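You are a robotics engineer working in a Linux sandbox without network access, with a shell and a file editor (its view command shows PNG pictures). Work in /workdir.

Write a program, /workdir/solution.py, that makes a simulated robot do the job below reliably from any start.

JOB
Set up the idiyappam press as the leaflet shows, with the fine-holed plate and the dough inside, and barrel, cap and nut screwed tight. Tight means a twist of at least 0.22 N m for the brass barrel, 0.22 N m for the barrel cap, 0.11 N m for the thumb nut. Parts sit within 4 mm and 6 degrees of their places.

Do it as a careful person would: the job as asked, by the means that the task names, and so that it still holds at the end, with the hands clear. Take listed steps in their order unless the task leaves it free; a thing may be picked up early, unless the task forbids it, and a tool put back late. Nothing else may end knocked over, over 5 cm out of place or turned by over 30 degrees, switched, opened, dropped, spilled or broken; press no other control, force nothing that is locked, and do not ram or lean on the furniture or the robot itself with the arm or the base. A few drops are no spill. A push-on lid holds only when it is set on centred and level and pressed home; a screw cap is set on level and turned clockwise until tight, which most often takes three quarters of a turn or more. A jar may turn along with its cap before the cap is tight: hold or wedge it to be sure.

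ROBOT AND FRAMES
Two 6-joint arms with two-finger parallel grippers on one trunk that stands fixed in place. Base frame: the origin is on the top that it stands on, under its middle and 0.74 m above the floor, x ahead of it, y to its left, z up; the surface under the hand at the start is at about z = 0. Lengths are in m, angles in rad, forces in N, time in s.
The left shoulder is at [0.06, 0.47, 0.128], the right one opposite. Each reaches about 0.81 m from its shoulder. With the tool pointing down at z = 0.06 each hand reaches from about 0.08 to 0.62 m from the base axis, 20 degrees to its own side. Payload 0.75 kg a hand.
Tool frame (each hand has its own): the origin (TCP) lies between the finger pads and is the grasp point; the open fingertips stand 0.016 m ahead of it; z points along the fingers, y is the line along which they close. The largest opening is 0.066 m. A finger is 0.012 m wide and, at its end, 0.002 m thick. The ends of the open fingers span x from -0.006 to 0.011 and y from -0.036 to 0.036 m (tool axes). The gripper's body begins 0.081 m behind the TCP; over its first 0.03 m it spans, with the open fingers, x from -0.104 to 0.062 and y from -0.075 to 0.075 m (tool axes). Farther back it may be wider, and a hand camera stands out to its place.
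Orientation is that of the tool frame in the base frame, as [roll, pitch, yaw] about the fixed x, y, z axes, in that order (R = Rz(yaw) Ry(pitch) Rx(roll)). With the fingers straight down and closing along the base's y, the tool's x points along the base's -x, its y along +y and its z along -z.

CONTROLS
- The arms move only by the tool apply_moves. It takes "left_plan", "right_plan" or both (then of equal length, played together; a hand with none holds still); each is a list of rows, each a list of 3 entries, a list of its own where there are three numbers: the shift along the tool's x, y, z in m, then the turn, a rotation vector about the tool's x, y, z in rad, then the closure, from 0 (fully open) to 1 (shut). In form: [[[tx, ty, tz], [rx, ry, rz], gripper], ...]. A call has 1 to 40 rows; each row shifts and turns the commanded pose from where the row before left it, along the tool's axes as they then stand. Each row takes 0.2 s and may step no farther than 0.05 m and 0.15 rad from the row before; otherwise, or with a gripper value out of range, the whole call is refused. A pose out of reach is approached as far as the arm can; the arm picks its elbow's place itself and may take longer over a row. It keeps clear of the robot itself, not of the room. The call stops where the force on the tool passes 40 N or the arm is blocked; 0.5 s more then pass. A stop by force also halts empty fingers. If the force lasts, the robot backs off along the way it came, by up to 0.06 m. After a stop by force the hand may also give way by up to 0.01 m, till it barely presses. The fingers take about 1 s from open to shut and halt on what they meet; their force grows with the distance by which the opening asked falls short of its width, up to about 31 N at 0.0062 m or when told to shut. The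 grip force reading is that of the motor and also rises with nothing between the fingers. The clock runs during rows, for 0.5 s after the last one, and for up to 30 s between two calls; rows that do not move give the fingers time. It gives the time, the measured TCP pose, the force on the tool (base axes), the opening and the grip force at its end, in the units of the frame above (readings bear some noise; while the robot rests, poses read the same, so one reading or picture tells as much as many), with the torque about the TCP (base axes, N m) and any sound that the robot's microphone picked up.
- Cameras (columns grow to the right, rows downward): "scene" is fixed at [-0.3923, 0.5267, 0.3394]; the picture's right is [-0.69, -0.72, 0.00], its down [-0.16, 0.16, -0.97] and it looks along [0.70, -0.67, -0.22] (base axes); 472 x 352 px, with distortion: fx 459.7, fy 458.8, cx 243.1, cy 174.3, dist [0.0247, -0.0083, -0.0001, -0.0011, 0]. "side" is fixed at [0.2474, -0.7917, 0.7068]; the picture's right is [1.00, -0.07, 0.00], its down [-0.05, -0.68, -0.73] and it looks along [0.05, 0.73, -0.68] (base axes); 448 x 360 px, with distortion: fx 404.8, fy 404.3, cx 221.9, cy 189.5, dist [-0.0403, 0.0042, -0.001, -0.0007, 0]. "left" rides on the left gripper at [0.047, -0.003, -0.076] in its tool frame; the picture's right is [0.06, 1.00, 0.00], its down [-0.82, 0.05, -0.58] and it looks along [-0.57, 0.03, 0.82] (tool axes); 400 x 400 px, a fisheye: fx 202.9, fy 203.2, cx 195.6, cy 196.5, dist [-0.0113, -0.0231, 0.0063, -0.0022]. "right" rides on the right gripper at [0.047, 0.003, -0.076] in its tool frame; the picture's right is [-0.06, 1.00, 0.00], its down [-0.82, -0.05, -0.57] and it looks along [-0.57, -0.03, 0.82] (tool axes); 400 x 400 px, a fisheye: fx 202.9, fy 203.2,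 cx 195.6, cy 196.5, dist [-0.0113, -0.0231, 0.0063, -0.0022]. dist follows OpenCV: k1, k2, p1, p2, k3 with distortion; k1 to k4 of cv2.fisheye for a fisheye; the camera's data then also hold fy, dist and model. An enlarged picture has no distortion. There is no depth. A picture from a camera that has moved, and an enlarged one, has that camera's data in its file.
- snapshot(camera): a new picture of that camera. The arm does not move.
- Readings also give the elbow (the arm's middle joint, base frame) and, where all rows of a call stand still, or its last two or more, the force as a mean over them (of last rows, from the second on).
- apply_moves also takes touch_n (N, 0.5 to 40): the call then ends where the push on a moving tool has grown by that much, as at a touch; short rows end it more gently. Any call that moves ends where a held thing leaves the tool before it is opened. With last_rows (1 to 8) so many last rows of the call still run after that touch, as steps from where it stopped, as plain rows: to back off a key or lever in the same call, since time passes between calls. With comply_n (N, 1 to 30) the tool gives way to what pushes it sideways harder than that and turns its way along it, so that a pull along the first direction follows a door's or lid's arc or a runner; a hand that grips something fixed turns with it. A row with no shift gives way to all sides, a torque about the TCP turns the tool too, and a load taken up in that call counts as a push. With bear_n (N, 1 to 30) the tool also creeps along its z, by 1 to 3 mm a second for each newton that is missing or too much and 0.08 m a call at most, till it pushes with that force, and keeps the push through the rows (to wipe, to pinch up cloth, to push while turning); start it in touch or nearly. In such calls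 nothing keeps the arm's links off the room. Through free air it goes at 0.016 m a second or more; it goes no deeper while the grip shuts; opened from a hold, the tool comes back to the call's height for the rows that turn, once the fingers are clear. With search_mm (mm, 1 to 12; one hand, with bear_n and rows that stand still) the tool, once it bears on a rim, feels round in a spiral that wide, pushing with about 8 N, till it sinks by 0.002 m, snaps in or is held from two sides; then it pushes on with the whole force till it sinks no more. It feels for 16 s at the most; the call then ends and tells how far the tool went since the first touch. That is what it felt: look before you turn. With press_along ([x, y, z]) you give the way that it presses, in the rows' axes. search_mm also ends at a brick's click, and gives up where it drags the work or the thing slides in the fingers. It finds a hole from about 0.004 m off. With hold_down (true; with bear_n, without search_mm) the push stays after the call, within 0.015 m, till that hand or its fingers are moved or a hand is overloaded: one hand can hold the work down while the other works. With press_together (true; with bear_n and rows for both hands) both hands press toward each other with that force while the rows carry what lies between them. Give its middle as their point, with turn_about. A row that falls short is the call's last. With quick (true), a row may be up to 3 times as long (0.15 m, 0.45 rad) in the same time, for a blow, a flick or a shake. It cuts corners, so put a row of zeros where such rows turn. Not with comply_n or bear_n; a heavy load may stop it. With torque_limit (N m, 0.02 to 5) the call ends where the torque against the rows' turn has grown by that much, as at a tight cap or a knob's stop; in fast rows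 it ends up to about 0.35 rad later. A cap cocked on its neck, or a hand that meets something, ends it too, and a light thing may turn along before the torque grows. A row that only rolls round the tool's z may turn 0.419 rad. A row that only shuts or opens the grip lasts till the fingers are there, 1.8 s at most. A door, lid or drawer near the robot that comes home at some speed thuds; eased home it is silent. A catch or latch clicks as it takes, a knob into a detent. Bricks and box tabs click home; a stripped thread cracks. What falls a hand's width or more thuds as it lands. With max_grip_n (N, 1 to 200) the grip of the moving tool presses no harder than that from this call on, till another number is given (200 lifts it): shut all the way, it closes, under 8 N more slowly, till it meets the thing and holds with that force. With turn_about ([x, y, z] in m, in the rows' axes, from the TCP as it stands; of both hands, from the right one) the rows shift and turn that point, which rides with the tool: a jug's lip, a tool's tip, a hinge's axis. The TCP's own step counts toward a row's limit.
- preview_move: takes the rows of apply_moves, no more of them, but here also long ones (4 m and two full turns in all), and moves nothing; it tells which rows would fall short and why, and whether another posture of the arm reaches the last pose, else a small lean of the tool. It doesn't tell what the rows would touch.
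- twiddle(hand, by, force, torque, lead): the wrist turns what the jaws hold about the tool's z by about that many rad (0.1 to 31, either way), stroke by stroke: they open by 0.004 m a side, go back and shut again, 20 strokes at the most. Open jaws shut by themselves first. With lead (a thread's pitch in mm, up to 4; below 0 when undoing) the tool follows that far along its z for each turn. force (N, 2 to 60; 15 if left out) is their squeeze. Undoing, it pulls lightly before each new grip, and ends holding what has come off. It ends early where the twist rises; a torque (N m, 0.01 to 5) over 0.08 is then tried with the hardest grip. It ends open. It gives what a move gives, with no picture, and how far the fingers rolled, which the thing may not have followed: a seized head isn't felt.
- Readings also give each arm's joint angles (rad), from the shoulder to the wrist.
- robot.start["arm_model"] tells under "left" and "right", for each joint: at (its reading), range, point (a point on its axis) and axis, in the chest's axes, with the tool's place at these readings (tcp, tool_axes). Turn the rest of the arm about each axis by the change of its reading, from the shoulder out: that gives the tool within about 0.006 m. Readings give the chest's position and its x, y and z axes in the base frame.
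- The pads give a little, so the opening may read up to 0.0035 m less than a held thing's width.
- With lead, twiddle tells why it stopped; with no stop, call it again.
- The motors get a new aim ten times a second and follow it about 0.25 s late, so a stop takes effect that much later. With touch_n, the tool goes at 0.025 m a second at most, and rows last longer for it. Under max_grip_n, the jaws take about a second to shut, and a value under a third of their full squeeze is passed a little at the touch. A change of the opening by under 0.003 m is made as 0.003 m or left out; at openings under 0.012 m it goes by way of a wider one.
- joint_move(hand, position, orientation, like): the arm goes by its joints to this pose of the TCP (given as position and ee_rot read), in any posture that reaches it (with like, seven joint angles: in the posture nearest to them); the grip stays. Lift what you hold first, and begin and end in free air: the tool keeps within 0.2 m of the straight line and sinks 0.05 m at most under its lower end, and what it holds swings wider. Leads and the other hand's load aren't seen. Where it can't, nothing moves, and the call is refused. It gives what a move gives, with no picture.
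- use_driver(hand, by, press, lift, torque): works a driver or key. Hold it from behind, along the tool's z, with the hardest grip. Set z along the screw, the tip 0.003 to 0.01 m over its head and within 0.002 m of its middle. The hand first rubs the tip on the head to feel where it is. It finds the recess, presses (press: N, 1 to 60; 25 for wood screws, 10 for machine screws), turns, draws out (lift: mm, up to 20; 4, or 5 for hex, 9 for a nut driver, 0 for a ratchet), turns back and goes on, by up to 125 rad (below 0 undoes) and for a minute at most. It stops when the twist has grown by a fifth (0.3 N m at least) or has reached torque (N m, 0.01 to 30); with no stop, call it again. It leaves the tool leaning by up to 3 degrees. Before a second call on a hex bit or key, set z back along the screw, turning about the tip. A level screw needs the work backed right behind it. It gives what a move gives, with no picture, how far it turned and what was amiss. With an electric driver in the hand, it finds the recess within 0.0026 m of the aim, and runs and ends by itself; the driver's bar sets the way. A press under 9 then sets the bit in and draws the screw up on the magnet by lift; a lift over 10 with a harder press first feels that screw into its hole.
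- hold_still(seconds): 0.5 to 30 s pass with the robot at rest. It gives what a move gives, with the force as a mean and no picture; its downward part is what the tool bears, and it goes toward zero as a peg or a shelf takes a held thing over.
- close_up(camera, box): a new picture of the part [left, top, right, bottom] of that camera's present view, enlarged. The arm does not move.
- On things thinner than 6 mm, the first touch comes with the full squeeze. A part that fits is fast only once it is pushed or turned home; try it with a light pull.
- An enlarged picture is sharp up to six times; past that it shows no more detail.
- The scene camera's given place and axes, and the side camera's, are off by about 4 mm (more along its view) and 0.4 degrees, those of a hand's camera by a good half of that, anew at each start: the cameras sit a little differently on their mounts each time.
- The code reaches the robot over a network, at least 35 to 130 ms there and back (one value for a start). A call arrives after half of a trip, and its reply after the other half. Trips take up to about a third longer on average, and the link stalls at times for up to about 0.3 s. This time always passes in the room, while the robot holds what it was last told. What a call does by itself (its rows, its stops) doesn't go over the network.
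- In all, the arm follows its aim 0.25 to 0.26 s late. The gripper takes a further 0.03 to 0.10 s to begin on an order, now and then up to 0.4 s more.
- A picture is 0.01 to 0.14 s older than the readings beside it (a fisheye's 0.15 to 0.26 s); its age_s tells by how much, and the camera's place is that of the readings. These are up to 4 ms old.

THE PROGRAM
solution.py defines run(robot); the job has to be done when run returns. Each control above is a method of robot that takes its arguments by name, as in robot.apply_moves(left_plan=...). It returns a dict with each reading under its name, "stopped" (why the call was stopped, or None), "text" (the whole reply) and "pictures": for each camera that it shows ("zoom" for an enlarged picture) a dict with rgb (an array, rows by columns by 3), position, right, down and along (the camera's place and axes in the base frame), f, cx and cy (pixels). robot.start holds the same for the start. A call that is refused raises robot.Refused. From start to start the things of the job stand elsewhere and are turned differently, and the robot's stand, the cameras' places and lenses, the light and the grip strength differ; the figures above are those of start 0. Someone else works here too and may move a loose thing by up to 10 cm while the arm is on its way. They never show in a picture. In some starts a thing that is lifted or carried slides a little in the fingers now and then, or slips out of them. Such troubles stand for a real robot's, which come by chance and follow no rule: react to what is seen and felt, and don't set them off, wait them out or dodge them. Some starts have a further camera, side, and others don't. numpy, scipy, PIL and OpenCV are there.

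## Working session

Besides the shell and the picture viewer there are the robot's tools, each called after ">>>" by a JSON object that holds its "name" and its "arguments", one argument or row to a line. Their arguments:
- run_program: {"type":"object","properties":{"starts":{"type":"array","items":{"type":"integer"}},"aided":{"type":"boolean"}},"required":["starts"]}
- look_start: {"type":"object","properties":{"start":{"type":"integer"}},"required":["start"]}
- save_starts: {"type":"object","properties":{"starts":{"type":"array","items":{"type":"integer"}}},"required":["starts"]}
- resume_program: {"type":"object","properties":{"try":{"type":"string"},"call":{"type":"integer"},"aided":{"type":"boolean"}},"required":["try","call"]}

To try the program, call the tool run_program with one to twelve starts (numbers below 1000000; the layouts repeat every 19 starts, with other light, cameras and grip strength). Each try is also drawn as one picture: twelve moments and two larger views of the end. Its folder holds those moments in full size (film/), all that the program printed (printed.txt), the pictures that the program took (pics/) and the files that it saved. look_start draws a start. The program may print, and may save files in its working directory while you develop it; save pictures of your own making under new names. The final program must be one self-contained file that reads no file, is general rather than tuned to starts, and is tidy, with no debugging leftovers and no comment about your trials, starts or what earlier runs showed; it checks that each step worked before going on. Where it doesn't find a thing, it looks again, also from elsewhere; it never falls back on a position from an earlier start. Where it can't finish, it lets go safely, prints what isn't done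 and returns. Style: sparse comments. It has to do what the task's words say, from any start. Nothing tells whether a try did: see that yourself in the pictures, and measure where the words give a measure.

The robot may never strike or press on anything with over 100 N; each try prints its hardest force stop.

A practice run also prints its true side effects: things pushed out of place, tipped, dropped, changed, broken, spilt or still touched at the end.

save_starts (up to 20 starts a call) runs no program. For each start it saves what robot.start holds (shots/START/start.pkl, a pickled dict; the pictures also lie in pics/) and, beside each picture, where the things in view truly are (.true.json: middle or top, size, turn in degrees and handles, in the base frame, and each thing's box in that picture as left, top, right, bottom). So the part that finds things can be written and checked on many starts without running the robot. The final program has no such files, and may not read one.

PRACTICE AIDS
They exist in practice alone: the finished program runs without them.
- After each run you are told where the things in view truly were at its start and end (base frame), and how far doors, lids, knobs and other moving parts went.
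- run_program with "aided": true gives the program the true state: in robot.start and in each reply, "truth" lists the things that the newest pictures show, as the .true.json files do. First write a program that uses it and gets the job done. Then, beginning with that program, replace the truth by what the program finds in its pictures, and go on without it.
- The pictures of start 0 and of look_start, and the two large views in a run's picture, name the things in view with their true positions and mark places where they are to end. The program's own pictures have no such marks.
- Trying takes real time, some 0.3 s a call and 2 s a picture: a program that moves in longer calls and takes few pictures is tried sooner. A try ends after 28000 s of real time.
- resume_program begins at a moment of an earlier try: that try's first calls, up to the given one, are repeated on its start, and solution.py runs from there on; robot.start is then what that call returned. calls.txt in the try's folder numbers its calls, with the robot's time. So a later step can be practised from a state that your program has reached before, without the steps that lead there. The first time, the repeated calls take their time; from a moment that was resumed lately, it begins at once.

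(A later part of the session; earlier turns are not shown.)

>>> {"name": "run_program", "arguments": {
  "starts": [29,31,32,33,34,35,36,37,39,41,43,47],
  "aided": true
}}

```text
start 29: the program ran to its end; ended at 2229 s after 1231 calls; force stops 0; side effects: press dough was dropped, not set down; press nut was dropped, not set down; press plate was dropped, not set down; picture: runs/093_start29/film.png
truly, at the start (base frame, m): press stand middle [0.229, -0.106, 0.036], turned -178.0 degrees; fine-holed plate middle [0.279, 0.178, 0.026], turned -90.0 degrees; dough roll middle [0.059, 0.225, 0.027], turned -61.0 degrees; brass plunger middle [0.035, -0.298, 0.053], turned 178.0 degrees; cross handle middle [0.217, -0.359, 0.008], turned -175.0 degrees; brass barrel middle [0.11, 0.077, 0.029], turned -167.0 degrees; barrel cap middle [0.074, -0.127, 0.012], turned 30.0 degrees; thumb nut middle [0.261, -0.271, 0.01], turned 148.0 degrees; steel canister middle [0.54, 0.52, 0.068], turned -76.0 degrees; star plate middle [0.279, 0.258, 0.026], turned -90.0 degrees; plate rest middle [0.279, 0.178, 0.011], turned -90.0 degrees
truly, at the end (base frame, m): press stand middle [0.229, -0.105, 0.036], turned -178.0 degrees; fine-holed plate middle [0.228, -0.105, 0.072], turned 172.0 degrees; dough roll middle [0.23, -0.105, 0.098], turned -10.0 degrees; brass plunger middle [0.229, -0.106, 0.172], turned 1.0 degrees; cross handle middle [0.229, -0.106, 0.205], turned -178.0 degrees; brass barrel middle [0.229, -0.105, 0.1], turned 150.0 degrees; barrel cap middle [0.229, -0.105, 0.14], turned 119.0 degrees; thumb nut middle [0.229, -0.106, 0.222], turned -80.0 degrees; steel canister middle [0.54, 0.52, 0.068], turned -76.0 degrees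; star plate middle [0.279, 0.258, 0.026], turned -90.0 degrees; plate rest middle [0.279, 0.178, 0.011], turned -90.0 degrees; steel saucer middle [0.059, 0.225, 0.006], turned -61.0 degrees
Trouble: practice drop of the fine-holed plate.
Trouble: the left arm fell short (stopped in row 5 (left hand): the held thing left the tool; the commanded pose is now the measured one).
Trouble: practice drop of the barrel.
Trouble: practice drop of the dough.
Trouble: practice drop of the cap.
Trouble: the right arm fell short (stopped in row 5 (right hand): the held thing left the tool; the commanded pose is now the measured one).
Trouble: practice drop of the handle.
Trouble: practice drop of the nut.
left to do: [] last nut unused [] calls 1231 t 2229

start 31: the program ran to its end; ended at 1123 s after 433 calls; force stops 0; side effects: none; picture: runs/093_start31/film.png
truly, at the start (base frame, m): press stand middle [0.258, -0.102, 0.036], turned 91.0 degrees; fine-holed plate middle [0.327, 0.137, 0.026], turned -86.0 degrees; dough roll middle [0.081, 0.272, 0.027], turned -108.0 degrees; brass plunger middle [0.191, -0.254, 0.053], turned -81.0 degrees; cross handle middle [0.331, -0.227, 0.008], turned 175.0 degrees; brass barrel middle [0.181, 0.082, 0.029], turned 9.0 degrees; barrel cap middle [0.36, -0.338, 0.012], turned 41.0 degrees; thumb nut middle [0.098, -0.281, 0.01], turned -91.0 degrees; slotted plate middle [0.333, 0.058, 0.026], turned -56.0 degrees; plate rest middle [0.327, 0.137, 0.011], turned -86.0 degrees; star plate middle [0.321, 0.217, 0.026], turned -86.0 degrees; leaflet middle [0.534, -0.151, 0.133], turned -87.0 degrees; steel saucer middle [0.081, 0.272, 0.006], turned -108.0 degrees
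truly, at the end (base frame, m): press stand middle [0.258, -0.102, 0.036], turned 91.0 degrees; fine-holed plate middle [0.325, 0.106, 0.021], turned -75.0 degrees; dough roll middle [0.081, 0.272, 0.027], turned -108.0 degrees; brass plunger middle [0.191, -0.254, 0.053], turned -81.0 degrees; cross handle middle [0.331, -0.227, 0.008], turned 175.0 degrees; brass barrel middle [0.181, 0.082, 0.029], turned 9.0 degrees; barrel cap middle [0.36, -0.338, 0.012], turned 41.0 degrees; thumb nut middle [0.098, -0.281, 0.01], turned -91.0 degrees; steel canister middle [0.59, 0.52, 0.068], turned -76.0 degrees; star plate middle [0.321, 0.217, 0.026], turned -86.0 degrees; steel saucer middle [0.081, 0.272, 0.006], turned -108.0 degrees; plate rest middle [0.327, 0.137, 0.011], turned -86.0 degrees
Trouble: the left arm fell short (stopped in row 5 (left hand): the held thing left the tool; the commanded pose is now the measured one).
Trouble: practice drop of the fine-holed plate.
Trouble: the fine-holed plate is not to be seen.
Trouble: the fine-holed plate is not to be seen.
Trouble: the fine-holed plate is not to be seen.
Trouble: the fine-holed plate is not to be seen.
Trouble: the fine-holed plate is not to be seen.
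Trouble: the fine-holed plate is not to be seen.
left to do: ['fine-holed plate', 'barrel', 'dough', 'plunger', 'cap', 'handle', 'nut'] last nut unused ['barrel', 'dough', 'plunger', 'cap', 'nut'] calls 433 t 1123

start 32: the program ran to its end; ended at 1838 s after 1028 calls; force stops 0; side effects: press plunger was dropped, not set down; press nut was dropped, not set down; press cap was dropped, not set down; press dough was dropped, not set down; press barrel was dropped, not set down; picture: runs/093_start32/film.png
truly, at the start (base frame, m): press stand middle [0.258, -0.046, 0.036], turned -74.0 degrees; fine-holed plate middle [0.429, 0.246, 0.026], turned -101.0 degrees; dough roll middle [0.242, 0.265, 0.027], turned -88.0 degrees; brass plunger middle [0.264, -0.483, 0.053], turned -143.0 degrees; cross handle middle [0.251, -0.258, 0.008], turned 27.0 degrees; brass barrel middle [0.317, 0.143, 0.029], turned 3.0 degrees; barrel cap middle [0.439, -0.116, 0.012], turned 104.0 degrees; thumb nut middle [0.321, -0.351, 0.01], turned 44.0 degrees; slotted plate middle [0.413, 0.167, 0.026], turned -71.0 degrees; plate rest middle [0.429, 0.246, 0.011], turned -101.0 degrees; steel saucer middle [0.242, 0.265, 0.006], turned -88.0 degrees; star plate middle [0.445, 0.324, 0.026], turned -101.0 degrees; leaflet middle [0.648, -0.165, 0.133], turned -91.0 degrees
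truly, at the end (base frame, m): press stand middle [0.258, -0.046, 0.036], turned -74.0 degrees; fine-holed plate middle [0.258, -0.046, 0.072], turned -44.0 degrees; dough roll middle [0.258, -0.045, 0.098], turned 97.0 degrees; brass plunger middle [0.258, -0.046, 0.173], turned 105.0 degrees; cross handle middle [0.258, -0.046, 0.207], turned 106.0 degrees; brass barrel middle [0.258, -0.046, 0.1], turned 62.0 degrees; barrel cap middle [0.258, -0.046, 0.14], turned 107.0 degrees; thumb nut middle [0.258, -0.046, 0.224], turned 13.0 degrees; star plate middle [0.445, 0.324, 0.026], turned -101.0 degrees; steel saucer middle [0.242, 0.265, 0.006], turned -88.0 degrees; plate rest middle [0.429, 0.246, 0.011], turned -101.0 degrees; slotted plate middle [0.413, 0.167, 0.026], turned -71.0 degrees; steel canister middle [0.69, 0.52, 0.068], turned -76.0 degrees
Trouble: practice drop of the barrel.
Trouble: practice drop of the dough.
Trouble: practice drop of the plunger.
Trouble: practice drop of the cap.
Trouble: practice drop of the handle.
Trouble: practice drop of the nut.
left to do: [] last nut unused [] calls 1028 t 1838

start 33: the program ran to its end; ended at 1669 s after 897 calls; force stops 0; side effects: press plunger was dropped, not set down; press dough was dropped, not set down; picture: runs/093_start33/film.png
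truly, at the start (base frame, m): press stand middle [0.287, 0.013, 0.036], turned 94.0 degrees; fine-holed plate middle [0.464, 0.237, 0.026], turned -83.0 degrees; dough roll middle [0.272, 0.248, 0.027], turned -72.0 degrees; brass plunger middle [0.439, -0.252, 0.053], turned 102.0 degrees; cross handle middle [0.434, -0.355, 0.008], turned -155.0 degrees; brass barrel middle [0.405, 0.472, 0.029], turned 75.0 degrees; barrel cap middle [0.279, -0.21, 0.012], turned -177.0 degrees; thumb nut middle [0.251, -0.389, 0.01], turned -164.0 degrees; slotted plate middle [0.473, 0.157, 0.026], turned -53.0 degrees; steel saucer middle [0.272, 0.248, 0.006], turned -72.0 degrees; plate rest middle [0.464, 0.237, 0.011], turned -83.0 degrees; star plate middle [0.454, 0.316, 0.026], turned -83.0 degrees; leaflet middle [0.657, -0.039, 0.133], turned -91.0 degrees
truly, at the end (base frame, m): press stand middle [0.285, 0.05, 0.036], turned 89.0 degrees; fine-holed plate middle [0.285, 0.05, 0.072], turned 106.0 degrees; dough roll middle [0.286, 0.05, 0.099], turned -55.0 degrees; brass plunger middle [0.285, 0.049, 0.173], turned 47.0 degrees; cross handle middle [0.434, -0.355, 0.008], turned -155.0 degrees; brass barrel middle [0.285, 0.05, 0.1], turned 34.0 degrees; barrel cap middle [0.285, 0.05, 0.14], turned 64.0 degrees; thumb nut middle [0.251, -0.389, 0.01], turned -164.0 degrees; star plate middle [0.454, 0.316, 0.026], turned -83.0 degrees; steel saucer middle [0.268, 0.251, 0.006], turned -71.0 degrees; plate rest middle [0.464, 0.237, 0.011], turned -83.0 degrees; steel canister middle [0.69, 0.62, 0.068], turned -76.0 degrees; slotted plate middle [0.473, 0.157, 0.026], turned -53.0 degrees
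Trouble: practice drop of the fine-holed plate.
Trouble: the left arm fell short (stopped in row 4 (left hand): the held thing left the tool; the commanded pose is now the measured one).
Trouble: the fine-holed plate is not seen between the fingers.
Trouble: practice drop of the barrel.
Trouble: the left arm fell short (stopped in row 5 (left hand): the held thing left the tool; the commanded pose is now the measured one).
Trouble: practice drop of the dough.
Trouble: practice drop of the plunger.
Trouble: practice drop of the cap.
left to do: [] last cap unused [] calls 897 t 1668

start 34: the program ran to its end; ended at 1776 s after 1037 calls; force stops 0; side effects: press plunger was dropped, not set down; press nut was dropped, not set down; press plate was dropped, not set down; picture: runs/093_start34/film.png
truly, at the start (base frame, m): press stand middle [0.186, -0.031, 0.036], turned 105.0 degrees; fine-holed plate middle [0.292, 0.232, 0.026], turned -105.0 degrees; dough roll middle [0.102, 0.309, 0.027], turned -110.0 degrees; brass plunger middle [0.185, -0.215, 0.053], turned 27.0 degrees; cross handle middle [0.258, -0.302, 0.008], turned 99.0 degrees; brass barrel middle [0.124, 0.122, 0.029], turned -6.0 degrees; barrel cap middle [0.08, -0.259, 0.012], turned -73.0 degrees; thumb nut middle [-0.005, -0.356, 0.01], turned 56.0 degrees; steel canister middle [0.54, 0.57, 0.068], turned -76.0 degrees; star plate middle [0.313, 0.309, 0.026], turned -105.0 degrees; plate rest middle [0.292, 0.232, 0.011], turned -105.0 degrees; leaflet middle [0.495, -0.085, 0.133], turned -92.0 degrees; slotted plate middle [0.272, 0.154, 0.026], turned -75.0 degrees; steel saucer middle [0.102, 0.309, 0.006], turned -110.0 degrees
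truly, at the end (base frame, m): press stand middle [0.186, -0.03, 0.036], turned 105.0 degrees; fine-holed plate middle [0.186, -0.031, 0.072], turned -119.0 degrees; dough roll middle [0.186, -0.029, 0.099], turned -32.0 degrees; brass plunger middle [0.186, -0.031, 0.173], turned -47.0 degrees; cross handle middle [0.186, -0.031, 0.207], turned 44.0 degrees; brass barrel middle [0.186, -0.03, 0.1], turned -138.0 degrees; barrel cap middle [0.186, -0.03, 0.14], turned 92.0 degrees; thumb nut middle [0.186, -0.031, 0.224], turned 47.0 degrees; star plate middle [0.313, 0.311, 0.026], turned -105.0 degrees; steel canister middle [0.54, 0.57, 0.068], turned -76.0 degrees; plate rest middle [0.293, 0.236, 0.011], turned -105.0 degrees; steel saucer middle [0.102, 0.309, 0.006], turned -110.0 degrees; slotted plate middle [0.272, 0.156, 0.026], turned -75.0 degrees
Trouble: practice drop of the fine-holed plate.
Trouble: practice drop of the barrel.
Trouble: practice drop of the dough.
Trouble: practice drop of the plunger.
Trouble: practice drop of the handle.
Trouble: practice drop of the nut.
left to do: [] last nut unused [] calls 1037 t 1776

start 35: the program ran to its end; ended at 1117 s after 656 calls; force stops 0; side effects: press cap was dropped, not set down; press barrel was dropped, not set down; press dough was dropped, not set down; picture: runs/093_start35/film.png
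truly, at the start (base frame, m): press stand middle [0.326, -0.054, 0.036], turned 3.0 degrees; fine-holed plate middle [0.446, 0.208, 0.026], turned -81.0 degrees; dough roll middle [0.246, 0.287, 0.027], turned -100.0 degrees; brass plunger middle [0.393, -0.31, 0.053], turned 36.0 degrees; cross handle middle [0.118, -0.108, 0.008], turned -78.0 degrees; brass barrel middle [0.25, 0.134, 0.029], turned 35.0 degrees; barrel cap middle [0.253, -0.395, 0.012], turned 25.0 degrees; thumb nut middle [0.403, -0.181, 0.01], turned -147.0 degrees; slotted plate middle [0.459, 0.129, 0.026], turned -51.0 degrees; plate rest middle [0.446, 0.208, 0.011], turned -81.0 degrees; star plate middle [0.433, 0.287, 0.026], turned -81.0 degrees; steel saucer middle [0.246, 0.287, 0.006], turned -100.0 degrees; leaflet middle [0.612, -0.13, 0.133], turned -90.0 degrees
truly, at the end (base frame, m): press stand middle [0.317, -0.07, 0.036], turned 3.0 degrees; fine-holed plate middle [0.316, -0.07, 0.072], turned -46.0 degrees; dough roll middle [0.317, -0.07, 0.099], turned 22.0 degrees; brass plunger middle [0.317, -0.069, 0.173], turned 69.0 degrees; cross handle middle [0.316, -0.07, 0.207], turned 159.0 degrees; brass barrel middle [0.317, -0.07, 0.1], turned -75.0 degrees; barrel cap middle [0.317, -0.07, 0.14], turned 68.0 degrees; thumb nut middle [0.403, -0.181, 0.01], turned -147.0 degrees; steel saucer middle [0.246, 0.287, 0.006], turned -100.0 degrees; star plate middle [0.433, 0.287, 0.026], turned -81.0 degrees; plate rest middle [0.446, 0.208, 0.011], turned -81.0 degrees; steel canister middle [0.69, 0.52, 0.068], turned -76.0 degrees
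Trouble: practice drop of the barrel.
Trouble: practice drop of the dough.
Trouble: practice drop of the cap.
Trouble: practice drop of the handle.
left to do: [] last handle unused [] calls 656 t 1117

start 36: the program ran to its end; ended at 283 s after 128 calls; force stops 0; side effects: none; picture: runs/093_start36/film.png
truly, at the start (base frame, m): press stand middle [0.332, 0.069, 0.036], turned -104.0 degrees; fine-holed plate middle [0.428, 0.302, 0.026], turned -103.0 degrees; dough roll middle [0.215, 0.354, 0.027], turned -69.0 degrees; brass plunger middle [0.372, -0.292, 0.053], turned 175.0 degrees; cross handle middle [0.411, -0.172, 0.008], turned 52.0 degrees; brass barrel middle [0.166, 0.192, 0.029], turned -47.0 degrees; barrel cap middle [0.362, -0.386, 0.012], turned -137.0 degrees; thumb nut middle [0.184, -0.182, 0.01], turned 48.0 degrees; slotted plate middle [0.41, 0.224, 0.026], turned -73.0 degrees; plate rest middle [0.428, 0.302, 0.011], turned -103.0 degrees; steel saucer middle [0.215, 0.354, 0.006], turned -69.0 degrees; star plate middle [0.446, 0.38, 0.026], turned -103.0 degrees; leaflet middle [0.647, -0.049, 0.133], turned -88.0 degrees
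truly, at the end (base frame, m): press stand middle [0.332, 0.069, 0.036], turned -104.0 degrees; fine-holed plate middle [0.372, 0.113, 0.015], turned -136.0 degrees; dough roll middle [0.215, 0.354, 0.027], turned -69.0 degrees; brass plunger middle [0.372, -0.292, 0.053], turned 175.0 degrees; cross handle middle [0.411, -0.172, 0.008], turned 52.0 degrees; brass barrel middle [0.166, 0.192, 0.029], turned -47.0 degrees; barrel cap middle [0.362, -0.386, 0.012], turned -137.0 degrees; thumb nut middle [0.184, -0.182, 0.01], turned 48.0 degrees; star plate middle [0.446, 0.38, 0.026], turned -103.0 degrees; steel saucer middle [0.215, 0.354, 0.006], turned -69.0 degrees; plate rest middle [0.428, 0.302, 0.011], turned -103.0 degrees; slotted plate middle [0.41, 0.224, 0.026], turned -73.0 degrees; steel canister middle [0.69, 0.62, 0.068], turned -76.0 degrees
Trouble: practice drop of the fine-holed plate.
 line 2273, in run
    go(JOB)
    ~~^^^^^
  File "solution.py", line 2307, in go
    J.work(); print('left to do:',[p.name for p in J.to_do],'last',J.kit.parts[last].name,'unused',list(DUE),f'calls {RB.n} t {RB.t:.0f}')
    ~~~~~~^^
  File "solution.py", line 2127, in work
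    self.recover(self.to_do[0])
    ~~~~~~~~~~~~^^^^^^^^^^^^^^^
  File "solution.py", line 2230, in f
    try: r=g(*a,**k)
           ~^^^^^^^^
  File "solution.py", line 2115, in recover
    self.take_stock(part if self.calibrated else None)
    ~~~~~~~~~~~~~~~^^^^^^^^^^^^^^^^^^^^^^^^^^^^^^^^^^^
  File "solution.py", line 2230, in f
    try: r=g(*a,**k)
           ~^^^^^^^^
  File "solution.py", line 1398, in take_stock
    self.search(views, thing)
    ~~~~~~~~~~~^^^^^^^^^^^^^^
  File "solution.py", line 2230, in f
    try: r=g(*a,**k)
           ~^^^^^^^^
  File "solution.py", line 1352, in search
    fits = [best_fit(views, thing.shape, fit.T, ANYHOW, hiders) for fit in fits[-4:]]
            ~~~~~~~~^^^^^^^^^^^^^^^^^^^^^^^^^^^^^^^^^^^^^^^^^^^
  File "solution.py", line 2223, in best_fit
    overlay(views[0],[(shape,f.T)],f'v{RB.n:04d}.jpg'); return f
            ~~~~~^^^
IndexError: list index out of range

start 37: the program ran to its end; ended at 1077 s after 626 calls; force stops 0; side effects: press cap was dropped, not set down; press dough was dropped, not set down; press plate was dropped, not set down; picture: runs/093_start37/film.png
truly, at the start (base frame, m): press stand middle [0.39, -0.024, 0.036], turned -55.0 degrees; fine-holed plate middle [0.434, 0.297, 0.026], turned -89.0 degrees; dough roll middle [0.277, 0.319, 0.027], turned -111.0 degrees; brass plunger middle [0.158, -0.037, 0.053], turned 67.0 degrees; cross handle middle [0.394, -0.316, 0.008], turned 89.0 degrees; brass barrel middle [0.261, 0.197, 0.029], turned -164.0 degrees; barrel cap middle [0.192, -0.242, 0.012], turned 115.0 degrees; thumb nut middle [0.467, -0.172, 0.01], turned -89.0 degrees; slotted plate middle [0.435, 0.217, 0.026], turned -59.0 degrees; leaflet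 middle [0.641, -0.019, 0.133], turned -86.0 degrees; plate rest middle [0.434, 0.297, 0.011], turned -89.0 degrees; steel saucer middle [0.277, 0.319, 0.006], turned -111.0 degrees; star plate middle [0.433, 0.377, 0.026], turned -89.0 degrees
truly, at the end (base frame, m): press stand middle [0.357, -0.094, 0.036], turned -50.0 degrees; fine-holed plate middle [0.358, -0.094, 0.072], turned -82.0 degrees; dough roll middle [0.357, -0.095, 0.099], turned -8.0 degrees; brass plunger middle [0.358, -0.094, 0.173], turned -30.0 degrees; cross handle middle [0.394, -0.316, 0.008], turned 89.0 degrees; brass barrel middle [0.357, -0.094, 0.1], turned 111.0 degrees; barrel cap middle [0.357, -0.094, 0.14], turned 109.0 degrees; thumb nut middle [0.467, -0.172, 0.01], turned -89.0 degrees; star plate middle [0.433, 0.377, 0.026], turned -89.0 degrees; steel saucer middle [0.276, 0.319, 0.006], turned -111.0 degrees; plate rest middle [0.434, 0.297, 0.011], turned -89.0 degrees; slotted plate middle [0.435, 0.217, 0.026], turned -59.0 degrees; steel canister middle [0.69, 0.62, 0.068], turned -76.0 degrees
Trouble: practice drop of the fine-holed plate.
Trouble: practice drop of the dough.
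Trouble: practice drop of the cap.
left to do: [] last cap unused [] calls 626 t 1077

start 39: the program ran to its end; ended at 1104 s after 418 calls; force stops 0; side effects: none; picture: runs/093_start39/film.png
truly, at the start (base frame, m): press stand middle [0.233, 0.105, 0.036], turned -73.0 degrees; fine-holed plate middle [0.404, 0.346, 0.026], turned -96.0 degrees; dough roll middle [0.285, 0.378, 0.027], turned -96.0 degrees; brass plunger middle [0.461, 0.099, 0.053], turned -152.0 degrees; cross handle middle [0.54, -0.328, 0.008], turned 70.0 degrees; brass barrel middle [0.514, 0.313, 0.029], turned 51.0 degrees; barrel cap middle [0.239, -0.411, 0.012], turned -152.0 degrees; thumb nut middle [0.289, -0.076, 0.01], turned 165.0 degrees; slotted plate middle [0.396, 0.266, 0.026], turned -66.0 degrees; plate rest middle [0.404, 0.346, 0.011], turned -96.0 degrees; steel saucer middle [0.285, 0.378, 0.006], turned -96.0 degrees; leaflet middle [0.625, -0.017, 0.133], turned -95.0 degrees; star plate middle [0.412, 0.426, 0.026], turned -96.0 degrees
truly, at the end (base frame, m): press stand middle [0.233, 0.105, 0.036], turned -73.0 degrees; fine-holed plate middle [0.384, 0.315, 0.021], turned -101.0 degrees; dough roll middle [0.285, 0.378, 0.027], turned -96.0 degrees; brass plunger middle [0.461, 0.099, 0.053], turned -152.0 degrees; cross handle middle [0.54, -0.328, 0.008], turned 70.0 degrees; brass barrel middle [0.514, 0.313, 0.029], turned 51.0 degrees; barrel cap middle [0.239, -0.411, 0.012], turned -152.0 degrees; thumb nut middle [0.289, -0.076, 0.01], turned 165.0 degrees; star plate middle [0.412, 0.426, 0.026], turned -96.0 degrees; steel saucer middle [0.285, 0.378, 0.006], turned -96.0 degrees; plate rest middle [0.404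, 0.346, 0.011], turned -96.0 degrees; slotted plate middle [0.391, 0.291, 0.022], turned -67.0 degrees
Trouble: practice drop of the fine-holed plate.
Trouble: the fine-holed plate is not to be seen.
Trouble: the fine-holed plate is not to be seen.
Trouble: the fine-holed plate is not to be seen.
Trouble: the fine-holed plate is not to be seen.
Trouble: the fine-holed plate is not to be seen.
Trouble: the fine-holed plate is not to be seen.
Trouble: the fine-holed plate is not to be seen.
left to do: ['fine-holed plate', 'barrel', 'dough', 'plunger', 'cap', 'handle', 'nut'] last nut unused ['barrel', 'dough', 'cap', 'handle', 'nut'] calls 418 t 1104

start 41: the program ran to its end; ended at 2725 s after 1237 calls; force stops 0; side effects: press dough was dropped, not set down; press plunger was dropped, not set down; press barrel was dropped, not set down; press nut was dropped, not set down; press plate was dropped, not set down; picture: runs/093_start41/film.png
truly, at the start (base frame, m): press stand middle [0.181, 0.004, 0.036], turned 160.0 degrees; fine-holed plate middle [0.308, 0.287, 0.026], turned -88.0 degrees; dough roll middle [0.16, 0.316, 0.027], turned -105.0 degrees; brass plunger middle [0.048, -0.143, 0.053], turned 7.0 degrees; cross handle middle [0.183, -0.25, 0.008], turned 179.0 degrees; brass barrel middle [0.361, 0.04, 0.029], turned -74.0 degrees; barrel cap middle [0.454, -0.296, 0.012], turned 75.0 degrees; thumb nut middle [0.128, -0.158, 0.01], turned -92.0 degrees; slotted plate middle [0.31, 0.207, 0.026], turned -58.0 degrees; leaflet middle [0.563, 0.057, 0.133], turned -90.0 degrees; plate rest middle [0.308, 0.287, 0.011], turned -88.0 degrees; star plate middle [0.305, 0.367, 0.026], turned -88.0 degrees; steel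 saucer middle [0.16, 0.316, 0.006], turned -105.0 degrees
truly, at the end (base frame, m): press stand middle [0.186, 0.014, 0.036], turned 160.0 degrees; fine-holed plate middle [0.187, 0.014, 0.072], turned 56.0 degrees; dough roll middle [0.186, 0.013, 0.099], turned 33.0 degrees; brass plunger middle [0.187, 0.014, 0.173], turned 132.0 degrees; cross handle middle [0.187, 0.014, 0.207], turned -139.0 degrees; brass barrel middle [0.186, 0.014, 0.1], turned 68.0 degrees; barrel cap middle [0.186, 0.014, 0.14], turned 151.0 degrees; thumb nut middle [0.155, -0.012, 0.01], turned -123.0 degrees; star plate middle [0.305, 0.367, 0.026], turned -88.0 degrees; plate rest middle [0.308, 0.287, 0.011], turned -88.0 degrees; steel saucer middle [0.164, 0.308, 0.006], turned -105.0 degrees; steel canister middle [0.59, 0.62, 0.068], turned -76.0 degrees; slotted plate middle [0.31, 0.207, 0.026], turned -58.0 degrees
Trouble: practice drop of the fine-holed plate.
Trouble: practice drop of the barrel.
Trouble: practice drop of the dough.
Trouble: practice drop of the plunger.
Trouble: practice drop of the handle.
Trouble: practice drop of the nut.
Trouble: neither hand can take the nut.
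Trouble: neither hand can take the nut.
Trouble: neither hand can take the nut.
Trouble: neither hand can take the nut.
Trouble: neither hand can take the nut.
Trouble: neither hand can take the nut.
Trouble: neither hand can take the nut.
left to do: ['nut'] last nut unused [] calls 1237 t 2725

start 43: the program ran to its end; ended at 2196 s after 1204 calls; force stops 0; side effects: press plate was dropped, not set down; press nut was dropped, not set down; press plunger was dropped, not set down; press dough was dropped, not set down; picture: runs/093_start43/film.png
truly, at the start (base frame, m): press stand middle [0.188, 0.008, 0.036], turned 114.0 degrees; fine-holed plate middle [0.35, 0.253, 0.026], turned -92.0 degrees; dough roll middle [0.074, 0.281, 0.027], turned -120.0 degrees; brass plunger middle [0.206, -0.243, 0.053], turned -116.0 degrees; cross handle middle [0.338, -0.206, 0.008], turned 82.0 degrees; brass barrel middle [0.228, 0.213, 0.029], turned 169.0 degrees; barrel cap middle [0.123, -0.202, 0.012], turned -44.0 degrees; thumb nut middle [0.355, -0.057, 0.01], turned 155.0 degrees; slotted plate middle [0.347, 0.173, 0.026], turned -62.0 degrees; leaflet middle [0.523, -0.032, 0.133], turned -96.0 degrees; plate rest middle [0.35, 0.253, 0.011], turned -92.0 degrees; star plate middle [0.353, 0.333, 0.026], turned -92.0 degrees; steel saucer middle [0.074, 0.281, 0.006], turned -120.0 degrees
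truly, at the end (base frame, m): press stand middle [0.21, 0.027, 0.036], turned 113.0 degrees; fine-holed plate middle [0.211, 0.026, 0.072], turned 115.0 degrees; dough roll middle [0.212, 0.027, 0.098], turned -81.0 degrees; brass plunger middle [0.21, 0.026, 0.173], turned 52.0 degrees; cross handle middle [0.21, 0.027, 0.207], turned -128.0 degrees; brass barrel middle [0.21, 0.027, 0.1], turned -171.0 degrees; barrel cap middle [0.21, 0.027, 0.14], turned 120.0 degrees; thumb nut middle [0.21, 0.026, 0.224], turned 105.0 degrees; star plate middle [0.354, 0.334, 0.026], turned -92.0 degrees; plate rest middle [0.351, 0.254, 0.011], turned -92.0 degrees; steel canister middle [0.59, 0.62, 0.068], turned -76.0 degrees; steel saucer middle [0.074, 0.281, 0.006], turned -120.0 degrees; slotted plate middle [0.348, 0.173, 0.026], turned -62.0 degrees
Trouble: practice drop of the fine-holed plate.
Trouble: practice drop of the barrel.
Trouble: practice drop of the dough.
Trouble: practice drop of the plunger.
Trouble: practice drop of the cap.
Trouble: practice drop of the handle.
Trouble: practice drop of the nut.
left to do: [] last nut unused [] calls 1204 t 2196

start 47: the program ran to its end; ended at 1972 s after 1100 calls; force stops 0; side effects: press dough was dropped, not set down; press nut was dropped, not set down; press cap was dropped, not set down; press plunger was dropped, not set down; picture: runs/093_start47/film.png
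truly, at the start (base frame, m): press stand middle [0.162, 0.047, 0.036], turned -76.0 degrees; fine-holed plate middle [0.409, 0.255, 0.026], turned -84.0 degrees; dough roll middle [0.287, 0.21, 0.027], turned -91.0 degrees; brass plunger middle [0.459, -0.371, 0.053], turned -97.0 degrees; cross handle middle [0.295, -0.099, 0.008], turned 2.0 degrees; brass barrel middle [0.341, -0.018, 0.029], turned -50.0 degrees; barrel cap middle [0.203, -0.221, 0.012], turned 19.0 degrees; thumb nut middle [0.349, -0.409, 0.01], turned -14.0 degrees; slotted plate middle [0.418, 0.176, 0.026], turned -54.0 degrees; steel saucer middle [0.287, 0.21, 0.006], turned -91.0 degrees; plate rest middle [0.409, 0.255, 0.011], turned -84.0 degrees; star plate middle [0.4, 0.335, 0.026], turned -84.0 degrees; leaflet middle [0.596, -0.094, 0.133], turned -87.0 degrees
truly, at the end (base frame, m): press stand middle [0.189, 0.063, 0.036], turned -73.0 degrees; fine-holed plate middle [0.189, 0.063, 0.072], turned -134.0 degrees; dough roll middle [0.19, 0.063, 0.098], turned 120.0 degrees; brass plunger middle [0.189, 0.063, 0.173], turned -74.0 degrees; cross handle middle [0.19, 0.063, 0.207], turned -73.0 degrees; brass barrel middle [0.189, 0.063, 0.1], turned 136.0 degrees; barrel cap middle [0.189, 0.063, 0.14], turned 14.0 degrees; thumb nut middle [0.189, 0.063, 0.224], turned -23.0 degrees; star plate middle [0.4, 0.335, 0.026], turned -84.0 degrees; plate rest middle [0.409, 0.255, 0.011], turned -84.0 degrees; steel saucer middle [0.287, 0.215, 0.006], turned -87.0 degrees; steel canister middle [0.64, 0.57, 0.068], turned -76.0 degrees; slotted plate middle [0.418, 0.176, 0.026], turned -54.0 degrees
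Trouble: practice drop of the fine-holed plate.
Trouble: practice drop of the dough.
Trouble: practice drop of the plunger.
Trouble: practice drop of the cap.
Trouble: practice drop of the handle.
Trouble: practice drop of the nut.
left to do: [] last nut unused [] calls 1100 t 1972
```

```bash
cd /workdir; wc -l src/*.py; cat src/h_cell.py
```

```text
   123 src/a_math.py
   148 src/b_shapes.py
   129 src/c_things.py
   176 src/d_view.py
   214 src/e_arm.py
   124 src/f_room.py
   252 src/g_find.py
   234 src/h_cell.py
   133 src/i_plan.py
   612 src/j_job.py
  2145 total


# ---------------------------------------------------------------- the work place

SURVEY = [(0.38, 0.38, 0), (0.32, 0.12, 0), (0.19, 0.1, np.pi), (0.2, 0.3, np.pi)]
SECOND_SURVEY = [(0.17, 0.2, 0), (0.3, 0.56, 0), (0.42, 0.2, 0), (0.3, 0.2, np.pi), (0.1, 0.22, -2.4),
                 (0.26, 0.55, np.pi)]
MANY_HOLES = 20


class Cell:
    """The two arms and what is known of the things round them."""

    def __init__(self, robot):
        self.robot, self.kit = robot, Kit()
        self.arms = [Arm(robot, "left"), Arm(robot, "right")]
        self.arms[0].mate, self.arms[1].mate = self.arms[::-1]
        self.fitted, self.places, self.calibrated = [], {}, False

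    def known(self, *without):
        return [thing for thing in self.kit.things if thing.T is not None and thing not in without]

    def hiders(self, *without):
        return [(thing.shape, thing.T) for thing in self.known(*without)]

    def room(self, arm, *without, alone=False):
        wall = 0.6 if self.kit.leaflet.T is None else self.kit.leaflet.T[0, 3] + 0.085
        return Room(arm, [] if alone else [arm.mate], self.known(arm.load, *without), wall)

    def rooms(self, part):
        return [self.room(arm, part, alone=True) for arm in self.arms]

    def travel(self, arm, T):
        q = arm.reach(T, 0)
        if q is None:
            raise Trouble(f"the {arm.side} arm does not reach its place")
        arm.follow(self.room(arm).route(q), rest=2)

    def park(self, arm):
        T = pose((0.3, -0.5 * arm.sign, 0.25), DOWN)
        if norm(gap(T, arm.tool)[:3]) > 0.02:
            self.travel(arm, T)

    def survey(self, spots):
        views = []
        for arm in self.arms:
            self.park(arm.mate)
            for x, y, yaw in spots:
                with contextlib.suppress(Trouble):
                    self.travel(arm, pose((x, -y * arm.sign, 0.25), rot_z(-yaw * arm.sign) @ DOWN))
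                    if arm.seen_mount is None:
                        calibrate_mount(arm)
                    views.append(arm.snapshot())
            if arm.seen_mount is None:
                raise Trouble(f"the {arm.side} camera does not show the fingertips")
        return views

    def viewpoints(self, arm, middle, distances):
        """Postures, clear of everything, from which the camera looks at a point. The other arm is parked first."""
        self.park(arm.mate)
        room, postures = self.room(arm), []
        for tilt, turn, roll, distance in itertools.product((0, 0.35, 0.7), np.arange(-2, 3) * 0.6, around(8),
                                                            distances):
            R = rot_z(heading(middle - arm.shoulder) + turn) @ rot_y(np.pi - tilt) @ rot_z(roll)
            T = pose(middle, R) @ pose((-0.045, 0, -distance))
            q = arm.reach(T)
            if q is not None and T[0, 3] > 0.12 and room.gap(q, OPENING) > 0.033:
                postures.append(q)
        return postures

    def nearest_first(self, spot):
        return sorted(self.arms, key=lambda arm: norm(spot - arm.shoulder))

    def visit(self, arm, postures):
        """Goes to each of the postures that it can get to, and yields there."""
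        for q in postures:
            with contextlib.suppress(Trouble):
                arm.follow(self.room(arm).route(q), rest=2)
                yield

    def face(self, middle):
        """Takes a hand's camera near a point; gives the arm."""
        for arm in self.nearest_first(middle):
            postures = sorted(self.viewpoints(arm, middle, (0.07, 0.1)), key=lambda q: norm(q - arm.q) + strain(q))
            for _ in self.visit(arm, postures[:3]):
                return arm
        raise Trouble("no hand can go near for a close look")

    def view_from_sides(self, thing, spot):
        hiders, views = self.hiders(thing), []
        for arm in self.nearest_first(spot):
            eyes = [(q, (arm.tool_at(q) @ arm.mount)[:3, 3]) for q in self.viewpoints(arm, spot, (0.1, 0.14, 0.2))]
            postures = [q for q, eye in eyes if all(shape.hit(T, eye, spot - eye[None]) > 1 for shape, T in hiders)]
            for _ in self.visit(arm, most_unlike(postures, 4)):
                views.append(arm.close_up(spot[None], thing.shape.radius + 0.035))
            if len(views) > 2:
                break
        return views

    def sight_stand(self, arm, border):
        stand = self.kit.stand
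        view = arm.close_up(apply(stand.T, stand.shape.points), border)
        fit = Fit([view], stand.shape, stand.T, ROUGHLY, blurs=WIDE)
        if fit.quality < 0.6:
            for _, T in candidates([view], stand, lambda spot: True, spread=ROUGHLY)[:1]:
                fit = Fit([view], stand.shape, matched(stand, T, stand.T), ROUGHLY, blurs=WIDE)
        return (view, fit) if fit.quality > 0.5 else None

    def calibrate(self):
        """Learns the arms' joint offsets by looking at the stand from many postures; tells whether they agree."""
        stand, sights, misses = self.kit.stand, [], []
        for arm in self.arms[::-1]:
            pool = [q for q in self.viewpoints(arm, stand.centre(), (0.17, 0.22)) if arm.tool_at(q)[2, 3] > 0.16]
            for i, _ in enumerate(self.visit(arm, most_unlike(pool, 8))):
                sight = self.sight_stand(arm, 0.04 if i < 3 else 0.015)
                if sight:
                    sights.append(sight)
                    stand.T, misses = calibrate_joints(self.arms, sights, stand.T)
        counts = [sum(view.arm is arm and miss < 2 * MM for (view, _), miss in zip(sights, misses))
                  for arm in self.arms]
        return min(counts) >= 6

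    def is_vacant(self, spot, *without):
        """Whether a patch of colour at the spot is neither on the leaflet nor on a thing already found."""
        if spot[0] < -0.05 or abs(spot[1]) > 0.66:
            return False
        if self.kit.leaflet.T is not None:
            x, y, _ = apply(inverse(self.kit.leaflet.T), spot)
            if y > 0.1 or (abs(x) < 0.23 and y > -0.1):
                return False
        return all(other.shape.tree.query(apply(inverse(other.T), spot))[0] > 0.012
                   and norm(spot[:2] - other.centre()[:2]) > 0.02
                   for other in self.known(self.kit.leaflet, self.kit.saucer, *without))

    def find(self, views, thing):
        """Finds the thing on the table; of several likely poses, one that it had before is preferred."""
        found = candidates(views, thing, lambda spot: self.is_vacant(spot, thing), self.hiders(thing))
        likely, was = [T for score, T in found if score > thing.least_score], self.places.get(thing)
        unmoved = [T for T in likely if was is not None and apart(T, was) < 0.012 and T[:, 2] @ was[:, 2] > 0.9]
        thing.T = (unmoved + likely + [None])[0]
        return thing.T is not None

    def move_press(self, T):
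        stand = self.kit.stand
        for part in self.fitted:
            part.T = T @ inverse(stand.T) @ part.T
        stand.T = T

    def find_press(self, views):
        stand, press = self.kit.stand, self.kit.press(self.fitted)
        found = [(score, T, view) for view in views
                 for score, T in candidates([view], press, lambda spot: self.is_vacant(spot, stand, *self.fitted))[:1]]
        score, T, _ = max(found, key=lambda each: each[0], default=(0, None, None))
        if score > press.least_score:
            T = pose(T[:3, 3], rot_z(legs_heading([(view, S[:3, 3]) for _, S, view in found if apart(S, T) < 0.05])))
            self.move_press(T if stand.T is None else matched(stand, T, stand.T))
        return score > press.least_score

    def find_loose(self, views):
        """Finds the plates on their pegs, the things that rest on the table and the dough on its saucer."""
        kit = self.kit
        if kit.rest.T is not None or self.find(views, kit.rest):
            pegs = [kit.rest.T @ pose((x, 0, PEG_TOP)) for x in PEGS]
            seen = [Fit(views, kit.plate.shape, T, ON_TABLE, blurs=(3, 2, 1)).T for T in pegs]
            plates = [plate for plate in (*kit.spares, kit.plate) if plate not in self.fitted]
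            for plate, T in zip(plates, [T for T in seen if match(views, kit.plate, T) > 0.45]):
                plate.T = T
        for thing in (kit.plate, kit.barrel, kit.cap, kit.plunger, kit.nut, kit.handle):
            if thing.T is None:
                self.find(views, thing)
        if kit.dough.T is None and self.find(views, kit.dish):
            kit.saucer.T, kit.dough.T = kit.dish.T, shifted(kit.dish.T, SAUCER_FLOOR * UP)
        for thing in (kit.saucer, kit.dough):
            if thing.T is None:
                self.find(views, thing)

    def search(self, views, thing):
        """Looks from several sides at stray patches of the thing's colour, to find it however it lies."""
        others, hiders, before = self.known(thing), self.hiders(thing), thing.T
        for spot in Strays(views, thing.colour, others).likeliest_spots(3):
            thing.T = pose(spot * [1, 1, 0])
            views = self.view_from_sides(thing, spot)
            poses = Strays(views, thing.colour, others).poses(thing, spot) if views else []
            poses += [T for middle in (spot, *map(thing.centre, poses[:1])) for T in lying_at(thing, middle)]
            fits = sorted((Fit(views, thing.shape, T, ANYHOW, hiders, WIDE[1:]) for T in poses), key=merit)
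            fits = [best_fit(views, thing.shape, fit.T, ANYHOW, hiders) for fit in fits[-4:]]
            for fit in sorted(fits, key=merit, reverse=True):
                if fit.quality > 0.45 and apply(fit.T, thing.shape.points)[:, 2].min() > -0.008:
                    thing.T = fit.T
                    return True
        thing.T = before
        return False

    def tell_plates(self):
        """Tells the fine plate from the others by its many holes."""
        kit = self.kit
        for plate in [plate for plate in (kit.plate, *kit.spares) if plate.T is not None]:
            view = self.face(plate.centre()).close_up(apply(plate.T, plate.shape.points), 0.012)
            plate.T = best_fit([view], plate.shape, plate.T, NEAR_BY, self.hiders(plate)).T
            if hole_count(view, plate.T) >= MANY_HOLES:
                plate.T, kit.plate.T = kit.plate.T, plate.T
                return
        kit.plate.T = None

    def take_stock(self, doubted):
        """Looks the table over and finds everything anew, from further places too while something is missing."""
        kit, views = self.kit, []
        loose = [thing for thing in (*kit.parts, *kit.spares) if thing not in self.fitted]
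        self.places = {thing: thing.T for thing in self.known(doubted)}
        for spots in (SURVEY, SECOND_SURVEY):
            views += self.survey(spots)
            for thing in self.known(kit.stand, kit.leaflet, *self.fitted):
                thing.T = None
            if kit.leaflet.T is None:
                kit.leaflet.T = find_leaflet(views, kit.leaflet)
            found = self.find_press(views)
            if found and not self.calibrated:
                self.calibrated = self.calibrate()
                if not self.calibrated:
                    raise Trouble("the sights of the stand do not agree")
                for view in views:
                    view.place()
                kit.leaflet.T = find_leaflet(views, kit.leaflet)
            if found:
                self.find_loose(views)
                if all(thing.T is not None for thing in loose):
                    break
        if not found:
            raise Trouble("the stand is not to be seen")
        for thing in loose:
            if thing.T is None or thing is doubted:
                self.search(views, thing)
        if kit.plate in loose:
            self.tell_plates()
```

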